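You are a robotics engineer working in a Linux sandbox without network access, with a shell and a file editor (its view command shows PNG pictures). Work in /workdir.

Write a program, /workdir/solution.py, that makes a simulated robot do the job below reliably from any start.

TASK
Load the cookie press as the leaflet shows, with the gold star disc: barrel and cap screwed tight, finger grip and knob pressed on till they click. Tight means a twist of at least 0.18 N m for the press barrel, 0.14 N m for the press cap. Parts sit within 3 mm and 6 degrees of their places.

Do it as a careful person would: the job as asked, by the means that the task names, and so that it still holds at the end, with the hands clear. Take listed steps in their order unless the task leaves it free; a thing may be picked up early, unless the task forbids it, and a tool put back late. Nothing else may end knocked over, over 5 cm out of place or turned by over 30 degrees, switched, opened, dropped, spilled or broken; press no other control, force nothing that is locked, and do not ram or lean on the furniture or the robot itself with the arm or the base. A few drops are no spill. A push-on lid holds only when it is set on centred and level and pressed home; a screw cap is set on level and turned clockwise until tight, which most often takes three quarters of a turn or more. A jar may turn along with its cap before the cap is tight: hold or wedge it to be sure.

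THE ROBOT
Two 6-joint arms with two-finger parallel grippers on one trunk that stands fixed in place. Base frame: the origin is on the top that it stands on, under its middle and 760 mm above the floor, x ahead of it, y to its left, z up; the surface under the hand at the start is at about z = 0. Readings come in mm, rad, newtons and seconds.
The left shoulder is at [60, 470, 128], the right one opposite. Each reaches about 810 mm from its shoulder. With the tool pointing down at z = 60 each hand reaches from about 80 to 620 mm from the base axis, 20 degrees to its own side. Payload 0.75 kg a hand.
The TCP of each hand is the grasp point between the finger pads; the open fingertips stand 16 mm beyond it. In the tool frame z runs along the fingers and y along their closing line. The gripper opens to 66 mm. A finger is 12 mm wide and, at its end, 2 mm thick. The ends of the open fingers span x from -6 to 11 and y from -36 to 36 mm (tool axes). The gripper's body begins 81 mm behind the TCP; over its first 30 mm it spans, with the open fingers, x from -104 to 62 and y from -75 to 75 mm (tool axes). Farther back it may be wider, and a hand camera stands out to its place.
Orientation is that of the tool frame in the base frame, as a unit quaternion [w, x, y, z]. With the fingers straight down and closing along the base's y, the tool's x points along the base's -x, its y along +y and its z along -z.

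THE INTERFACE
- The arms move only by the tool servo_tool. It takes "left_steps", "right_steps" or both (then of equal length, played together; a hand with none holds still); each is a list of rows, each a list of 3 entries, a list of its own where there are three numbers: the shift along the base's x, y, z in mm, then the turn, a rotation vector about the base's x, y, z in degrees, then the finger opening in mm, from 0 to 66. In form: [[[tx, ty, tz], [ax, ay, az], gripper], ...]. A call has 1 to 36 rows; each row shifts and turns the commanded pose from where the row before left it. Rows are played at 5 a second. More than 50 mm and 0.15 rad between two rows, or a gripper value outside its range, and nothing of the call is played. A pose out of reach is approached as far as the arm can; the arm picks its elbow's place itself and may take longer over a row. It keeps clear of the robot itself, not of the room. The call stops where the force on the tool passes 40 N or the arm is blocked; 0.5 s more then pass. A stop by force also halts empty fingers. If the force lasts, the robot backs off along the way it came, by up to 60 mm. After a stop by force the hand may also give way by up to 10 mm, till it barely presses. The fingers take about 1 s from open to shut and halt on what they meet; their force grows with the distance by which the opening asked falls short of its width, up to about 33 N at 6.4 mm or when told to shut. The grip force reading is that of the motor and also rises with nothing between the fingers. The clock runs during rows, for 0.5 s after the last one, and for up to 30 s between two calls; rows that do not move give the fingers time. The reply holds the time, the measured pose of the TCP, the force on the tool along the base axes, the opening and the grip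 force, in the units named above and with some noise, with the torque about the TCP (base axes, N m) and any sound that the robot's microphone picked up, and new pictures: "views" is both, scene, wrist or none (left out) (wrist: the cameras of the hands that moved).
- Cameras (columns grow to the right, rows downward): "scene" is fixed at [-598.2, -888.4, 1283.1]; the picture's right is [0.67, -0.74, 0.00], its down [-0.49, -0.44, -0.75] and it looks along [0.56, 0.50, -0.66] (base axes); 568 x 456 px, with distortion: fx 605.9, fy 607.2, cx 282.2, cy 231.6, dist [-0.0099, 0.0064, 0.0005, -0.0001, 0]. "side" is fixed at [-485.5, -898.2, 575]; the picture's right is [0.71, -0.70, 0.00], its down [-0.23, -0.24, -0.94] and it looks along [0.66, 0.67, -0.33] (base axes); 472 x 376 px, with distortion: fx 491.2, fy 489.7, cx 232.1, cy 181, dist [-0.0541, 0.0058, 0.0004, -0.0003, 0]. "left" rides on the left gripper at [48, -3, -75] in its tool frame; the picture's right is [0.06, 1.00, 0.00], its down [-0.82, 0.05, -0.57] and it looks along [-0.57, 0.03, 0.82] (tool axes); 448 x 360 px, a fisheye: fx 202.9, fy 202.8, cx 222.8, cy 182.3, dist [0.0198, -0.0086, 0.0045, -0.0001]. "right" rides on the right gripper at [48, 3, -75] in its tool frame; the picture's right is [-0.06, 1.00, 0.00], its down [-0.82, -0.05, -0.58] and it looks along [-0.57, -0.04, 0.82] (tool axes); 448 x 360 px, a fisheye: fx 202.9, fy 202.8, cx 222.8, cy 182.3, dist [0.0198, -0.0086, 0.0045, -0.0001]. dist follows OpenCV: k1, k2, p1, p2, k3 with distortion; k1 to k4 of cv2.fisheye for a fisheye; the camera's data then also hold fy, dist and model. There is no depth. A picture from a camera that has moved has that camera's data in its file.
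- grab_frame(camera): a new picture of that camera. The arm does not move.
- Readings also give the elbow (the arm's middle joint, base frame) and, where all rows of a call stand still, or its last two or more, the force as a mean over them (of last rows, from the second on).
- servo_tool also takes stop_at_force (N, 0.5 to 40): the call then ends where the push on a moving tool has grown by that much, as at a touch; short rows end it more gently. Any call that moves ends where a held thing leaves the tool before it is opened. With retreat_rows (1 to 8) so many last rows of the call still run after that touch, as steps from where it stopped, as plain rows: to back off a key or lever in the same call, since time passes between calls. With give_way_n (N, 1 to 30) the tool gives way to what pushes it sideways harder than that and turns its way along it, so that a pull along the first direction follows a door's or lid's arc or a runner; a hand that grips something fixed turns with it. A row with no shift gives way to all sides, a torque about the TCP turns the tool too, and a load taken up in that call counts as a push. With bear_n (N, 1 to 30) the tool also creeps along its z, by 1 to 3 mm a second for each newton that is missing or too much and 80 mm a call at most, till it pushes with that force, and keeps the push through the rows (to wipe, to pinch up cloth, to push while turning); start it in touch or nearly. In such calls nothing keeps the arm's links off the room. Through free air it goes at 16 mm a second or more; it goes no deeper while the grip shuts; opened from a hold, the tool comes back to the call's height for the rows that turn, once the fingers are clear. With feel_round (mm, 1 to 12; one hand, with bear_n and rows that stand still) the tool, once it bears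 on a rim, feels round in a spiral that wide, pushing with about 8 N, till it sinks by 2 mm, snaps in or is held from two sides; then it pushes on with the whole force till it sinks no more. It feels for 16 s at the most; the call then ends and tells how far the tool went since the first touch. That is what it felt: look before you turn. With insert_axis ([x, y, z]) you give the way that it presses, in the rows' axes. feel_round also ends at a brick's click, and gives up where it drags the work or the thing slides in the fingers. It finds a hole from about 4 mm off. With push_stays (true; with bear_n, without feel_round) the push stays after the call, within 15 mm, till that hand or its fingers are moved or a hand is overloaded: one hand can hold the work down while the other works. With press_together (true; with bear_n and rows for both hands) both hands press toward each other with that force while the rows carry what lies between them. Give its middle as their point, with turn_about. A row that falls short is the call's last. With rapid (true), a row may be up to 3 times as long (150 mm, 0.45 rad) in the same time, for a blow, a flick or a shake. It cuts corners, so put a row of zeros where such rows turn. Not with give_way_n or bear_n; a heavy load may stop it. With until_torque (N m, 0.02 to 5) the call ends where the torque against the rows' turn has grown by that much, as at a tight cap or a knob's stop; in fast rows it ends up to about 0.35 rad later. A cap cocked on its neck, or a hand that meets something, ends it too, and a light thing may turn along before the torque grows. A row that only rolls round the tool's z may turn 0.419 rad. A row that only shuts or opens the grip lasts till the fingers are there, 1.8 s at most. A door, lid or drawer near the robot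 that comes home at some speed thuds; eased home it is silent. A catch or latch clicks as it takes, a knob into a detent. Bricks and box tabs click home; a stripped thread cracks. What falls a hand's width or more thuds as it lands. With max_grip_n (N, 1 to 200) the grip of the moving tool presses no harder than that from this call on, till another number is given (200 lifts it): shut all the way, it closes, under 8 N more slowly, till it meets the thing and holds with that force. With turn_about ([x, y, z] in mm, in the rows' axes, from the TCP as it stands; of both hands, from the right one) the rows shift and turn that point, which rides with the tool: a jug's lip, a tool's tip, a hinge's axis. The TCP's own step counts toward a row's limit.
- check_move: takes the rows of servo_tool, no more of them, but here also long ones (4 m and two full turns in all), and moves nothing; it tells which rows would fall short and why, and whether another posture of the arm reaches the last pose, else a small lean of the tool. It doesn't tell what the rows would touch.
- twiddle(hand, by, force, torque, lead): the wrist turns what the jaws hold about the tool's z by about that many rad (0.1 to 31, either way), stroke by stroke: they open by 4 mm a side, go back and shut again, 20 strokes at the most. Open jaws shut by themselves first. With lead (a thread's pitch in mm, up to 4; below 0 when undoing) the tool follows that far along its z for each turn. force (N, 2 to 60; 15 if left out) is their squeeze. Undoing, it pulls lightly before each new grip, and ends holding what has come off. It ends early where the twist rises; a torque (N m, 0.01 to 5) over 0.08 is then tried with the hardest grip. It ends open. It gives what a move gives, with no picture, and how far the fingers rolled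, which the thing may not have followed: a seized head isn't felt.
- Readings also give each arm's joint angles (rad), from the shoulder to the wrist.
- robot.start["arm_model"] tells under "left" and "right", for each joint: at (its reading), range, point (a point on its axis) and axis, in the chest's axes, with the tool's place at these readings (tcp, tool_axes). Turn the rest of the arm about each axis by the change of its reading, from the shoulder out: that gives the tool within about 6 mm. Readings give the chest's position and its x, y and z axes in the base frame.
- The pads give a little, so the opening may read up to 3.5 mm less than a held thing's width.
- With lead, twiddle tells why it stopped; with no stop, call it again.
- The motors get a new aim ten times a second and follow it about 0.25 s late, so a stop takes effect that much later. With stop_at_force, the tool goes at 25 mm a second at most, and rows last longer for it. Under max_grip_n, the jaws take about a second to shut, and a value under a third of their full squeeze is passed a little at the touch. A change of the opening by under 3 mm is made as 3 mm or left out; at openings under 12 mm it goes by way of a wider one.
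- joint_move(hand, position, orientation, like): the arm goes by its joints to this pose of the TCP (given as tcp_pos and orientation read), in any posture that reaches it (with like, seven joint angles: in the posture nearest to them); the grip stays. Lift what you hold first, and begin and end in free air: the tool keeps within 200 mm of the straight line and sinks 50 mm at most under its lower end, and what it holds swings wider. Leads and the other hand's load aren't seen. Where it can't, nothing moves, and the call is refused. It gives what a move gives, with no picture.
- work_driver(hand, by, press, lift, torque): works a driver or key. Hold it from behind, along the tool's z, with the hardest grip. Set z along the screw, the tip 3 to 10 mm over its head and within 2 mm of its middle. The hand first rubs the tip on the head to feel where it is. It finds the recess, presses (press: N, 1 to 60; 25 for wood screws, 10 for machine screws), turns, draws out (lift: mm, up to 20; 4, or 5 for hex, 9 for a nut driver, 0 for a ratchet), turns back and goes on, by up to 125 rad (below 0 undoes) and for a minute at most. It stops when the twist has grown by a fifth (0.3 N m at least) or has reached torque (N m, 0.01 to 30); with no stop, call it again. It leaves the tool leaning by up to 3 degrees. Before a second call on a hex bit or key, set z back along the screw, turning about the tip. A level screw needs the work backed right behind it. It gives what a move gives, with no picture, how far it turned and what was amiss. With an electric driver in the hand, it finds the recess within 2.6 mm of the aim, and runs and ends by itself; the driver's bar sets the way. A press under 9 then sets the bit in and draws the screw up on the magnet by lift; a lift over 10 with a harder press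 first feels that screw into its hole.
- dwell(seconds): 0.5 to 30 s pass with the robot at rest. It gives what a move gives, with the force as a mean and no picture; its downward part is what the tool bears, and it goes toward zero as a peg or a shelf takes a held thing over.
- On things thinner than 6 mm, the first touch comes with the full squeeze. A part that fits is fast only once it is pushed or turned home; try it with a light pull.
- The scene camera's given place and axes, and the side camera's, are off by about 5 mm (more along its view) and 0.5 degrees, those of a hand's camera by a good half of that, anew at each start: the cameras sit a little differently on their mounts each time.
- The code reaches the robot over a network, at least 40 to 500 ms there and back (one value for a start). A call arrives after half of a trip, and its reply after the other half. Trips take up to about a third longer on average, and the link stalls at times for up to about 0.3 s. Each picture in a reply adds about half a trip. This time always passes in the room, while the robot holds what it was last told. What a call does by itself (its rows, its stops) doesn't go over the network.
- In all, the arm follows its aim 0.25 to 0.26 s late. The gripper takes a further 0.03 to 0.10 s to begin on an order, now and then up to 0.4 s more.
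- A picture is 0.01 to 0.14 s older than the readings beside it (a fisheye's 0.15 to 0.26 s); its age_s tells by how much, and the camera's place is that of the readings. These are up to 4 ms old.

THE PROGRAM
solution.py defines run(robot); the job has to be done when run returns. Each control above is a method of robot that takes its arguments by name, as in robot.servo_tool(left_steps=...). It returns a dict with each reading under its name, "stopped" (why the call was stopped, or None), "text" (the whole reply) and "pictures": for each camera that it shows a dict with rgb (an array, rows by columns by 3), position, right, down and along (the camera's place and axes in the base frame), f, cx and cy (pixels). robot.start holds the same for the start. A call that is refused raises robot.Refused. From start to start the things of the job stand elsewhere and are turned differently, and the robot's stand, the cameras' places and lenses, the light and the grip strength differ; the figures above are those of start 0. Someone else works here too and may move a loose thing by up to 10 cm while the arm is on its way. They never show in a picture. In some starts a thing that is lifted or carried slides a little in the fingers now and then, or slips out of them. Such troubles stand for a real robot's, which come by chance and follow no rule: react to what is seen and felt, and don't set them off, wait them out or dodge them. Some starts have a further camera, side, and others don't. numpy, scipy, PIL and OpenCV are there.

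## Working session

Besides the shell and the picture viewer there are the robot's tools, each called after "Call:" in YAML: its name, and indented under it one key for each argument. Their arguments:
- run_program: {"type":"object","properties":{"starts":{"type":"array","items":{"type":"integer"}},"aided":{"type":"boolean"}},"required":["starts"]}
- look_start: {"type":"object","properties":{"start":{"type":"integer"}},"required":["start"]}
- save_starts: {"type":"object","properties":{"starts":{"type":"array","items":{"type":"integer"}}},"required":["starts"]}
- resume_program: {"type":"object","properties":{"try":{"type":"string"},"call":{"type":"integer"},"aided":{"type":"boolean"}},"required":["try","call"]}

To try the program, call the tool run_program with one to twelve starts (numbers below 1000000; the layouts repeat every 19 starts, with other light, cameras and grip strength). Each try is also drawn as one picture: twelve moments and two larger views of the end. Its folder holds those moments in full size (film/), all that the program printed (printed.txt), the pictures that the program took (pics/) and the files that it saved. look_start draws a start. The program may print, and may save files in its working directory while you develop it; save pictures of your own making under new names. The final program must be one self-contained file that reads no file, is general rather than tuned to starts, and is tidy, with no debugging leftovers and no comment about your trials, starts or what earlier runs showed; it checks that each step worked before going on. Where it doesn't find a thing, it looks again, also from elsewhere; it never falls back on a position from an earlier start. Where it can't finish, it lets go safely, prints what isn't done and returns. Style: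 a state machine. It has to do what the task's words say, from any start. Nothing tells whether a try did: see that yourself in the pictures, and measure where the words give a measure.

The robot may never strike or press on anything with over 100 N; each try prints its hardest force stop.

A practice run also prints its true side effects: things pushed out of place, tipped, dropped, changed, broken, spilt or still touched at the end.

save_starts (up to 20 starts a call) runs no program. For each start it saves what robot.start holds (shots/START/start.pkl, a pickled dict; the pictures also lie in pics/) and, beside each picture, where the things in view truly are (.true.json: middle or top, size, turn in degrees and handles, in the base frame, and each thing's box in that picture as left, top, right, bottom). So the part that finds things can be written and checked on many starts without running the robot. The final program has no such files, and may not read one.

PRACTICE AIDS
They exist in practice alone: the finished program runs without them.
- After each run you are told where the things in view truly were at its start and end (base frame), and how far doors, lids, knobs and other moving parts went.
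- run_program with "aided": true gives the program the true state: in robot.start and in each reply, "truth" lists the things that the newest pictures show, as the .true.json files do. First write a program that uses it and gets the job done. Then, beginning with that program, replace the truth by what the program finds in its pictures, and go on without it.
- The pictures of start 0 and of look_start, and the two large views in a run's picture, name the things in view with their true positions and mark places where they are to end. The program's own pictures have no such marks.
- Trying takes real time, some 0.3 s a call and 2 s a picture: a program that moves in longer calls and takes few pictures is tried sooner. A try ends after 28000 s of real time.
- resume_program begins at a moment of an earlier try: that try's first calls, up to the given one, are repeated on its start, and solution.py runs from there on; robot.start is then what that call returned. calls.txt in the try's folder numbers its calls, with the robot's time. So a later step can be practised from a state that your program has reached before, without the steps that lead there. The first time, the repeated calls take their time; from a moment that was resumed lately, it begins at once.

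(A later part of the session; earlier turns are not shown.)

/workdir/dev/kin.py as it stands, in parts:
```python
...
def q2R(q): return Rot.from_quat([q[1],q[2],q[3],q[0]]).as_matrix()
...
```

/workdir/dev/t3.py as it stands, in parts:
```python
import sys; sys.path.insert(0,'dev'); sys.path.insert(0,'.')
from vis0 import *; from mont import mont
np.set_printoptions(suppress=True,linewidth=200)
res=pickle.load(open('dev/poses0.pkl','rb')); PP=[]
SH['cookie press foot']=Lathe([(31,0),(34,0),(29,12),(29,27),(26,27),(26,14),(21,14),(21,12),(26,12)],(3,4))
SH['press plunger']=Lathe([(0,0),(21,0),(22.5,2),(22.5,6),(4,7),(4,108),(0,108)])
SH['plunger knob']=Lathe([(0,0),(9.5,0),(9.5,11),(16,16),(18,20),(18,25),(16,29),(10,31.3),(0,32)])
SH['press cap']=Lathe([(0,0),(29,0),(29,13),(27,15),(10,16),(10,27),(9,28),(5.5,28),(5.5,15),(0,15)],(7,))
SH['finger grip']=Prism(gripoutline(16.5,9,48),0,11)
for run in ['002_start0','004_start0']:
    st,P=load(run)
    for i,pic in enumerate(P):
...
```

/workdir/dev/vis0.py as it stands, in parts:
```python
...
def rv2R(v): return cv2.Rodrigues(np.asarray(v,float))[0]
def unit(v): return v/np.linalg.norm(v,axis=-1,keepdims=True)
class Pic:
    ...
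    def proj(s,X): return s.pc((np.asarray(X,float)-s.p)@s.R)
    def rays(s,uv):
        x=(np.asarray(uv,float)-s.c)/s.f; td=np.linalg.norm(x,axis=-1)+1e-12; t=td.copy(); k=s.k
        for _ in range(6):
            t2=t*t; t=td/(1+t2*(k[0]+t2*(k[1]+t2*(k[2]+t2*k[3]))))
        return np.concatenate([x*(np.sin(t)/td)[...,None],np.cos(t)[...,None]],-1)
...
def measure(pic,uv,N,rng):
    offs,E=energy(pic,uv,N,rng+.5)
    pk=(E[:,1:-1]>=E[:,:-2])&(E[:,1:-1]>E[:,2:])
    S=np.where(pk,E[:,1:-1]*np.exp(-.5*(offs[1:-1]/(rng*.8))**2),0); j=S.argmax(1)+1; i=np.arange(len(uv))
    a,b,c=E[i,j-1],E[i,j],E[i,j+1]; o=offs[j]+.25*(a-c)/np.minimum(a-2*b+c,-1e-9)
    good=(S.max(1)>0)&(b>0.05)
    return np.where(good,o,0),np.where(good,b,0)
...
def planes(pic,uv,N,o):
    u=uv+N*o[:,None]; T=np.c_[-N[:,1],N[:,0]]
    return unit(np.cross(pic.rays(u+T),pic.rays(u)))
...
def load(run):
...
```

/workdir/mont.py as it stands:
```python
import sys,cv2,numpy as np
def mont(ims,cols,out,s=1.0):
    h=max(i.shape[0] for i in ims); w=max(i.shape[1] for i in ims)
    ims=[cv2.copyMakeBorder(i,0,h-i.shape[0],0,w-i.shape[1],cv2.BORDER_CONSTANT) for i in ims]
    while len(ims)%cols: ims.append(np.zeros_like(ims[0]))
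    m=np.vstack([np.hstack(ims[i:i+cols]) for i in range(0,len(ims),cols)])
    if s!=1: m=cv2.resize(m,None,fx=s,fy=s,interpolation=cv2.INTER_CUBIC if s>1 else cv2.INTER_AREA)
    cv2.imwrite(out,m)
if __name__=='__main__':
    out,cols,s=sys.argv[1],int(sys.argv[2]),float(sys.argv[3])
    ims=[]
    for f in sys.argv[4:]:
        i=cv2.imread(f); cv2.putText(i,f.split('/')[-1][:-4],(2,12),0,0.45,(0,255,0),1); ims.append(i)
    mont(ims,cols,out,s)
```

View /workdir/v/a.png

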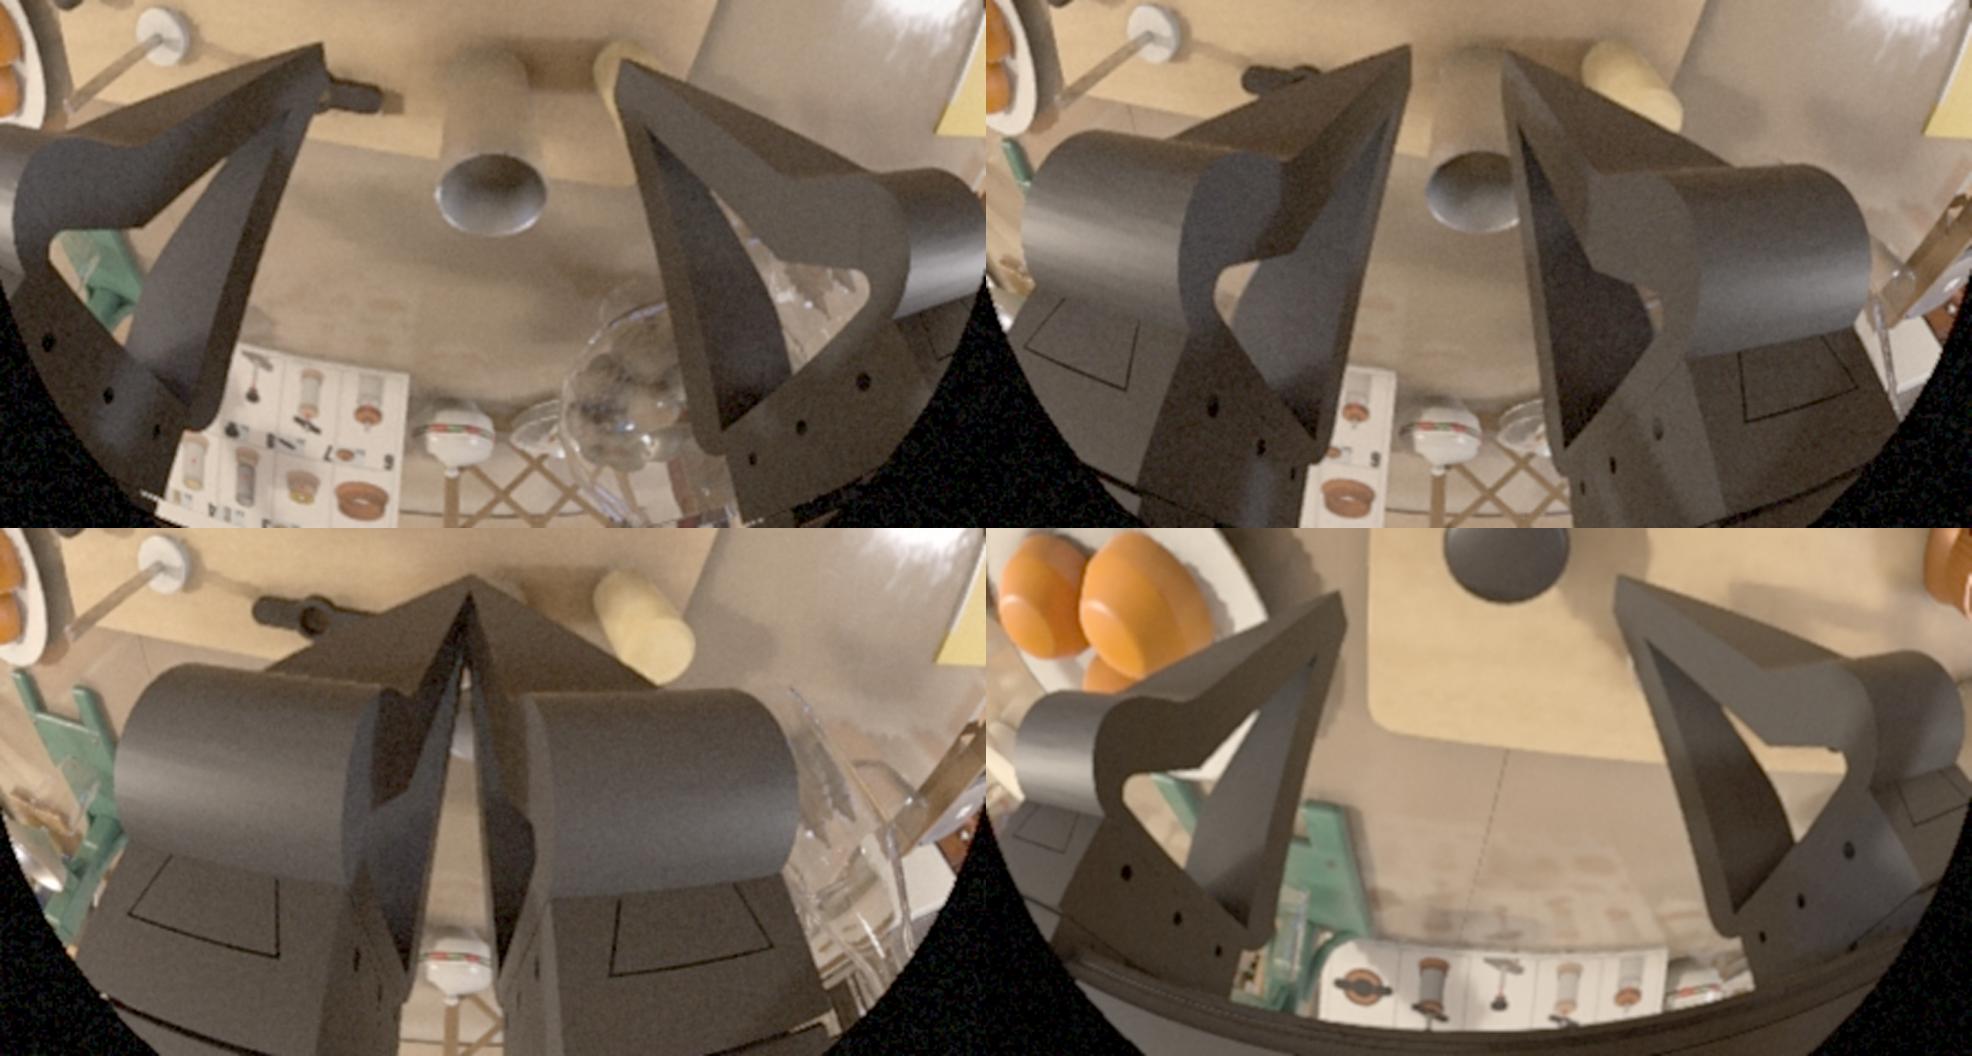

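```bash
cd /workdir; cat > dev/t5.py <<'E'
import sys; sys.path.insert(0,'dev'); sys.path.insert(0,'.')
from vis0 import *; from kin import q2R; from scipy.optimize import least_squares
np.set_printoptions(suppress=True,linewidth=200)
st,P=load('004_start0')
dm={'left':([0,3.95,4.1],[-.2,.19,0]),'right':([3.3,.8,-2.9],[-.08,-.12,0])}
for p in P:
    Rt=q2R(p.read[p.h+'_orientation']); p.p=Rt.T@(p.p0-p.read[p.h+'_tcp_pos']); p.R=Rt.T@p.R0; p.w=p.read[p.h+'_gripper_width']
for h in dm:
    S=[p for p in P if p.h==h]; mp=np.mean([p.p for p in S],0); mR=Rot.from_matrix([p.R for p in S]).mean().as_matrix()
    for p in S: p.p=mp+dm[h][0]; p.R=rv2R(np.radians(dm[h][1]))@mR
def px(u): return (np.array(u)+.5)/2.2-.5+[0,120]
def tri(obs):
    def f(X): return np.concatenate([P[i].proj(X*[1,s,1]+[0,s*P[i].w/2,0])-px(u) for i,s,u in obs])
    r=least_squares(f,np.array([0,2,-10.])); return r.x.round(1),np.abs(r.fun).max().round(1)
print('tipnear',tri([(4,-1,(321,42)),(4,1,(624,59)),(2,-1,(424,45)),(2,1,(518,50)),(24,-1,(352,63)),(24,1,(632,47))]))
print('tipfar',tri([(4,-1,(325,88)),(4,1,(616,100)),(24,-1,(361,96)),(24,1,(629,80))]))
print('innerend',tri([(4,-1,(218,415)),(4,1,(697,440)),(2,-1,(342,440)),(2,1,(565,465)),(24,-1,(284,405)),(24,1,(722,392))]))
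print('window corner',tri([(4,-1,(137,226)),(4,1,(775,258)),(2,-1,(298,252)),(2,1,(604,270)),(24,-1,(214,243)),(24,1,(783,213))]))
print('knuckle outer',tri([(2,-1,(40,230)),(2,1,(880,270)),(3,-1,(115,245)),(3,1,(797,272))]))
print('knuckle inner',tri([(2,-1,(193,250)),(2,1,(712,275)),(3,-1,(345,270)),(3,1,(552,280)),(4,-1,(15,220)),(4,1,(908,245))]))
print('hole',tri([(4,-1,(108,396)),(4,1,(800,427)),(2,-1,(275,447)),(2,1,(626,465))]))
V=np.array([[22,18,-30],[11,0.5,16],[-6,0,15],[-14,2,-55.]])
def model(V,p,s):
    out=[]
    for j,(a,b) in enumerate([(.35,.95),(.2,.8),(.05,.85)]):
        t=np.linspace(a,b,[14,5,24][j])[:,None]; X=(V[j]*(1-t)+V[j+1]*t)*[1,s,1]+[0,s*p.w/2,0]; out.append(np.c_[X,np.tile(unit(V[j+1]-V[j])*[1,s,1],(len(t),1))])
    return np.vstack(out)
V[0]=tri([(4,-1,(75,137)),(4,1,(875,172))])[0]; V[1]=tri([(4,-1,(321,42)),(4,1,(624,59)),(2,-1,(424,45)),(2,1,(518,50))])[0]; V[2]=tri([(4,-1,(325,88)),(4,1,(616,100)),(24,-1,(361,96)),(24,1,(629,80))])[0]; V[3]=tri([(4,-1,(218,415)),(4,1,(697,440)),(2,-1,(342,440)),(2,1,(565,465))])[0]
print(V); V0=V.copy(); S=[p for p in P if p.w>10]; dd=np.zeros(6)
for p in S: p.pp=p.p.copy()
for rng in (4,3,2,2,1.5):
    M=[]
    for p in S:
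        for s in(-1,1):
            C=model(V,p,s); uv=p.proj(C[:,:3]); T=unit(p.proj(C[:,:3]+.1*C[:,3:])-uv); N=np.c_[T[:,1],-T[:,0]]; o,e=measure(p,uv,N,rng); M.append((p,s,planes(p,uv,N,o),np.tanh(e/.4)*(1 if p.w>60 else 4)))
    def f(x):
        r=[]
        for p,s,m,w in M:
            d=x[12:15] if p.h=='left' else x[15:]
            Xc=(model(x[:12].reshape(4,3),p,s)[:,:3]-p.pp-d)@p.R; r.append(w*203*(unit(Xc)*m).sum(1))
        return np.concatenate(r+[(x[:12]-V0.ravel())/3,x[12:]*4])
    r=least_squares(f,np.r_[V.ravel(),dd],loss='soft_l1',f_scale=.4); V=r.x[:12].reshape(4,3); dd=r.x[12:]
    for p in S: p.p=p.pp+(dd[:3] if p.h=='left' else dd[3:])
print(V.round(2),dd.round(2),np.median(np.abs(r.fun)))
E
python3 dev/t5.py
```

```text
tipnear (array([ 8.7,  0.1, 14.8]), np.float64(1.5))
tipfar (array([-14.8,   9.2,  39. ]), np.float64(1.9))
innerend (array([-27. ,   7.6, -53. ]), np.float64(5.1))
window corner (array([ 10. ,   6.4, -43. ]), np.float64(2.7))
knuckle outer (array([ 24.4,  25. , -56.5]), np.float64(3.1))
knuckle inner (array([ 25.3,   6.4, -56.3]), np.float64(5.1))
hole (array([ -0.6,   8. , -61.7]), np.float64(1.0))
[[-105881.   210479.8  135520.7]
 [      9.       -0.       14.2]
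 [    -14.8       9.2      39. ]
 [    -27.4       7.8     -53.2]]
[[-105880.89  210479.83  135520.74]
 [      9.51      -0.16      15.24]
 [     -1.98       0.27      16.47]
 [    -64.69      17.47    -166.39]] [ 0.03  0.09 -0.13 -0.04 -0.67  0.21] 0.16800328756691857
```

```bash
cd /workdir; python3 - <<'E'
s=open('dev/t5.py').read()
i=s.index("print('tipnear'"); j=s.index("V=np.array([[22")
s=s[:i]+s[j:]
i=s.index("V[0]=tri("); j=s.index("print(V);")
s=s[:i]+"V=np.array([[12,26,-30],[9.5,0,15.2],[-2,.3,16.4],[-25,6.5,-50.]])\nu=px((75,137)); d=P[4].R@P[4].rays(u); V[0]=(P[4].p+d*(-30-P[4].p[2])/d[2])*[1,-1,1]-[0,33,0]\n"+s[j:]
s=s.replace("(x[:12]-V0.ravel())/3","(x[:12]-V0.ravel())*np.array([.1,.1,9,.3,.3,.3,.3,.3,.3,.1,.1,9])")
s+="""
from mont import mont
ims=[]
for i in (4,1,2,24):
    p=P[i]; im=cv2.resize((255*(p.rgb[...,::-1]/255.)**.55).astype('u1'),None,fx=2,fy=2,interpolation=cv2.INTER_CUBIC)
    for s in(-1,1):
        for u in p.proj(model(V,p,s)[:,:3]): cv2.circle(im,tuple(np.round(((u+.5)*2-.5)*16).astype(int)),16,(0,255,0),-1,cv2.LINE_AA,4)
    ims.append(im[240:640])
mont(ims,2,'v/a.png')
"""
open('dev/t5.py','w').write(s)
E
python3 dev/t5.py
```

```text
[[ 13.28406742  30.3368271  -30.        ]
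 [  9.5          0.          15.2       ]
 [ -2.           0.3         16.4       ]
 [-25.           6.5        -50.        ]]
[[ 16.88  23.21 -30.  ]
 [  8.45   0.29  16.55]
 [ -1.39   0.03  15.76]
 [-25.46   6.65 -50.  ]] [ 0.01  0.1  -0.26 -0.01 -0.67  0.38] 0.12658802588202525
```

View /workdir/v/a.png

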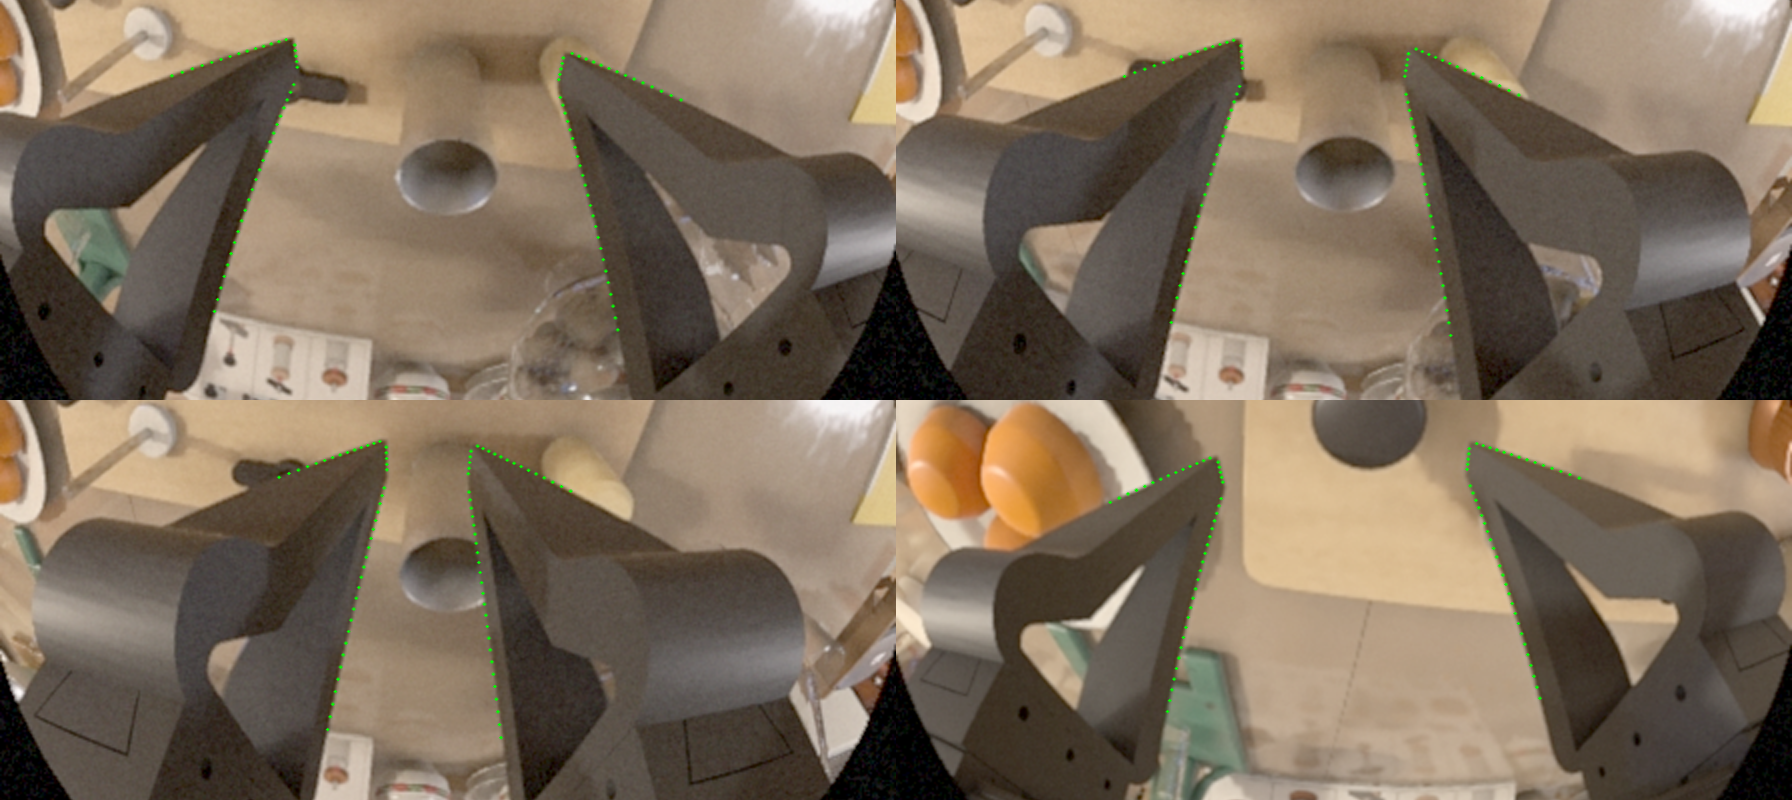

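```bash
cd /workdir && ls -la . dev runs shots | head -120 && cat dev/base0.py dev/kin.py
```

```text
.:
total 52
drwxr-xr-x  8 agent agent 4096 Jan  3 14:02 .
drwxr-xr-x 22 root  root  4096 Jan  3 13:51 ..
drwxr-xr-x  2 agent agent 4096 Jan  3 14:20 dev
-rw-r--r--  1 agent agent  732 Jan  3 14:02 mont.py
drwxr-xr-x  2 agent agent 4096 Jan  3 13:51 pics
drwxr-xr-x  5 agent agent 4096 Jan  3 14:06 runs
drwxr-xr-x 21 agent agent 4096 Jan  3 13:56 shots
-rw-r--r--  1 agent agent  172 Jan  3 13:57 show.py
-rw-r--r--  1 agent agent 4863 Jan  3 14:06 solution.py
drwxr-xr-x  3 agent agent 4096 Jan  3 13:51 start0
-rw-r--r--  1 agent agent  193 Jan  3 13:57 truth.py
drwxr-xr-x  2 agent agent 4096 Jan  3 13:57 v

dev:
total 292
drwxr-xr-x 2 agent agent   4096 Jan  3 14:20 .
drwxr-xr-x 8 agent agent   4096 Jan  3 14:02 ..
-rw-r--r-- 1 agent agent   1633 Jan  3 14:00 base0.py
-rw-r--r-- 1 agent agent   1624 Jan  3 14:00 e1.py
-rw-r--r-- 1 agent agent   1489 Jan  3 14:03 e2.py
-rw-r--r-- 1 agent agent   1922 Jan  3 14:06 e3.py
-rw-r--r-- 1 agent agent   1308 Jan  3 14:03 kin.py
-rw-r--r-- 1 agent agent   7814 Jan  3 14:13 poses0.pkl
-rw-r--r-- 1 agent agent 222344 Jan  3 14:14 poses1.pkl
-rw-r--r-- 1 agent agent    669 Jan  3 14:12 t1.py
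-rw-r--r-- 1 agent agent   1246 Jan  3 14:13 t2.py
-rw-r--r-- 1 agent agent   4233 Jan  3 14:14 t3.py
-rw-r--r-- 1 agent agent   2183 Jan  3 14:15 t4.py
-rw-r--r-- 1 agent agent   2680 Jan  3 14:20 t5.py
-rw-r--r-- 1 agent agent  10779 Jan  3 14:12 vis0.py

runs:
total 20
drwxr-xr-x 5 agent agent 4096 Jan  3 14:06 .
drwxr-xr-x 8 agent agent 4096 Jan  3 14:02 ..
drwxr-xr-x 4 agent agent 4096 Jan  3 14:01 002_start0
drwxr-xr-x 4 agent agent 4096 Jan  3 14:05 003_start0
drwxr-xr-x 4 agent agent 4096 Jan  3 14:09 004_start0

shots:
total 84
drwxr-xr-x 21 agent agent 4096 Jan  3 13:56 .
drwxr-xr-x  8 agent agent 4096 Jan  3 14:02 ..
drwxr-xr-x  3 agent agent 4096 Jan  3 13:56 0
drwxr-xr-x  3 agent agent 4096 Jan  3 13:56 1
drwxr-xr-x  3 agent agent 4096 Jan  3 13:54 10
drwxr-xr-x  3 agent agent 4096 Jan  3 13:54 11
drwxr-xr-x  3 agent agent 4096 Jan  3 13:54 12
drwxr-xr-x  3 agent agent 4096 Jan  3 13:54 13
drwxr-xr-x  3 agent agent 4096 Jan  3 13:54 14
drwxr-xr-x  3 agent agent 4096 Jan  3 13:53 15
drwxr-xr-x  3 agent agent 4096 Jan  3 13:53 16
drwxr-xr-x  3 agent agent 4096 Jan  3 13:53 17
drwxr-xr-x  3 agent agent 4096 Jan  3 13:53 18
drwxr-xr-x  3 agent agent 4096 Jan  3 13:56 2
drwxr-xr-x  3 agent agent 4096 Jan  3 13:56 3
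drwxr-xr-x  3 agent agent 4096 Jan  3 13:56 4
drwxr-xr-x  3 agent agent 4096 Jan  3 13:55 5
drwxr-xr-x  3 agent agent 4096 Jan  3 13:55 6
drwxr-xr-x  3 agent agent 4096 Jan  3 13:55 7
drwxr-xr-x  3 agent agent 4096 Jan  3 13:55 8
drwxr-xr-x  3 agent agent 4096 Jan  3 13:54 9
import numpy as np, pickle, cv2
from scipy.spatial.transform import Rotation as Rot
def q2R(q): return Rot.from_quat([q[1],q[2],q[3],q[0]]).as_matrix()
R0=np.diag([-1.,1,-1])
def Rz(a): return Rot.from_euler('z',a,degrees=True).as_matrix()
def tool(yaw=0,lean=0,az=0):
    a=np.radians(az)
    return Rot.from_rotvec(np.radians(lean)*np.array([np.sin(a),-np.cos(a),0])).as_matrix()@Rz(yaw)@R0
class Dev:
    def __init__(s,robot):
        s.r=robot; s.last=robot.start; s.log=[('start',{},robot.start)]
        s.cmd={h:[np.array(robot.start[h+'_tcp_pos'],float),q2R(robot.start[h+'_orientation'])] for h in('left','right')}
        s.g={'left':66,'right':66}
    def call(s,name,**k):
        r=getattr(s.r,name)(**k); s.log.append((name,k,r))
        if 'left_tcp_pos' in r: s.last=r
        return r
    def pose(s,h): return np.array(s.last[h+'_tcp_pos'],float),q2R(s.last[h+'_orientation'])
    def move(s,h,p,R=None,g=None,step=30,hold=1,**k):
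        p0,R1=s.cmd[h]; p=np.array(p,float)
        if R is None: R=R1
        if g is not None: s.g[h]=g
        rv=Rot.from_matrix(R@R1.T).as_rotvec(degrees=True)
        n=int(max(1,np.ceil(np.linalg.norm(p-p0)/step),np.ceil(np.linalg.norm(rv)/8)))
        rows=[[((p-p0)/n).tolist(),(rv/n).tolist(),s.g[h]]]*n+[[[0,0,0],[0,0,0],s.g[h]]]*hold
        r=s.call('servo_tool',**{h+'_steps':rows},**k)
        s.cmd[h]=[p,R]
        pm,Rm=s.pose(h)
        print(h,'cmd',p.round(1),'err',(pm-p).round(1),Rot.from_matrix(Rm@R.T).as_rotvec(degrees=True).round(1),'F',r[h+'_ft_force'],'t',r['time'],r['stopped'])
        return r
    def save(s): pickle.dump(s.log,open('log.pkl','wb'))
import numpy as np, pickle
from scipy.spatial.transform import Rotation as Rot
def q2R(q): return Rot.from_quat([q[1],q[2],q[3],q[0]]).as_matrix()
IDX=[0,1,3,4,5,6]
class Kin:
    def __init__(s,start,h):
        m=start['arm_model'][h]
        s.at=np.array(m['at'])[IDX]; s.pt=np.array(m['point'])[IDX]+[0,0,128]; s.ax=np.array(m['axis'])[IDX]
        s.ax/=np.linalg.norm(s.ax,axis=1)[:,None]
        s.tcp=np.array(m['tcp'])+[0,0,128]; u,_,v=np.linalg.svd(np.array(m['tool_axes']).T); s.R=u@v
    def fk(s,q,full=False):
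        R=np.eye(3); t=np.zeros(3); P=[];A=[]
        for i in range(6):
            P.append(R@s.pt[i]+t); A.append(R@s.ax[i])
            Ri=Rot.from_rotvec(s.ax[i]*(q[i]-s.at[i])).as_matrix()
            t=t+R@(s.pt[i]-Ri@s.pt[i]); R=R@Ri
        if full: return R@s.tcp+t,R@s.R,np.array(P),np.array(A)
        return R@s.tcp+t,R@s.R
    def jac(s,q):
        p,R,P,A=s.fk(q,True)
        return np.vstack([np.cross(A,p-P).T,A.T])
    def ik(s,p,R,q):
        q=np.array(q,float)
        for _ in range(30):
            pp,RR=s.fk(q); e=np.r_[p-pp,Rot.from_matrix(R@RR.T).as_rotvec()]
            if np.abs(e).max()<1e-6: break
            d=np.linalg.solve(s.jac(q),e); q+=d/max(1,np.abs(d).max()/0.3)
        return q
def joints(r,h): return np.array(r[h+'_joint angles'])[IDX]
```

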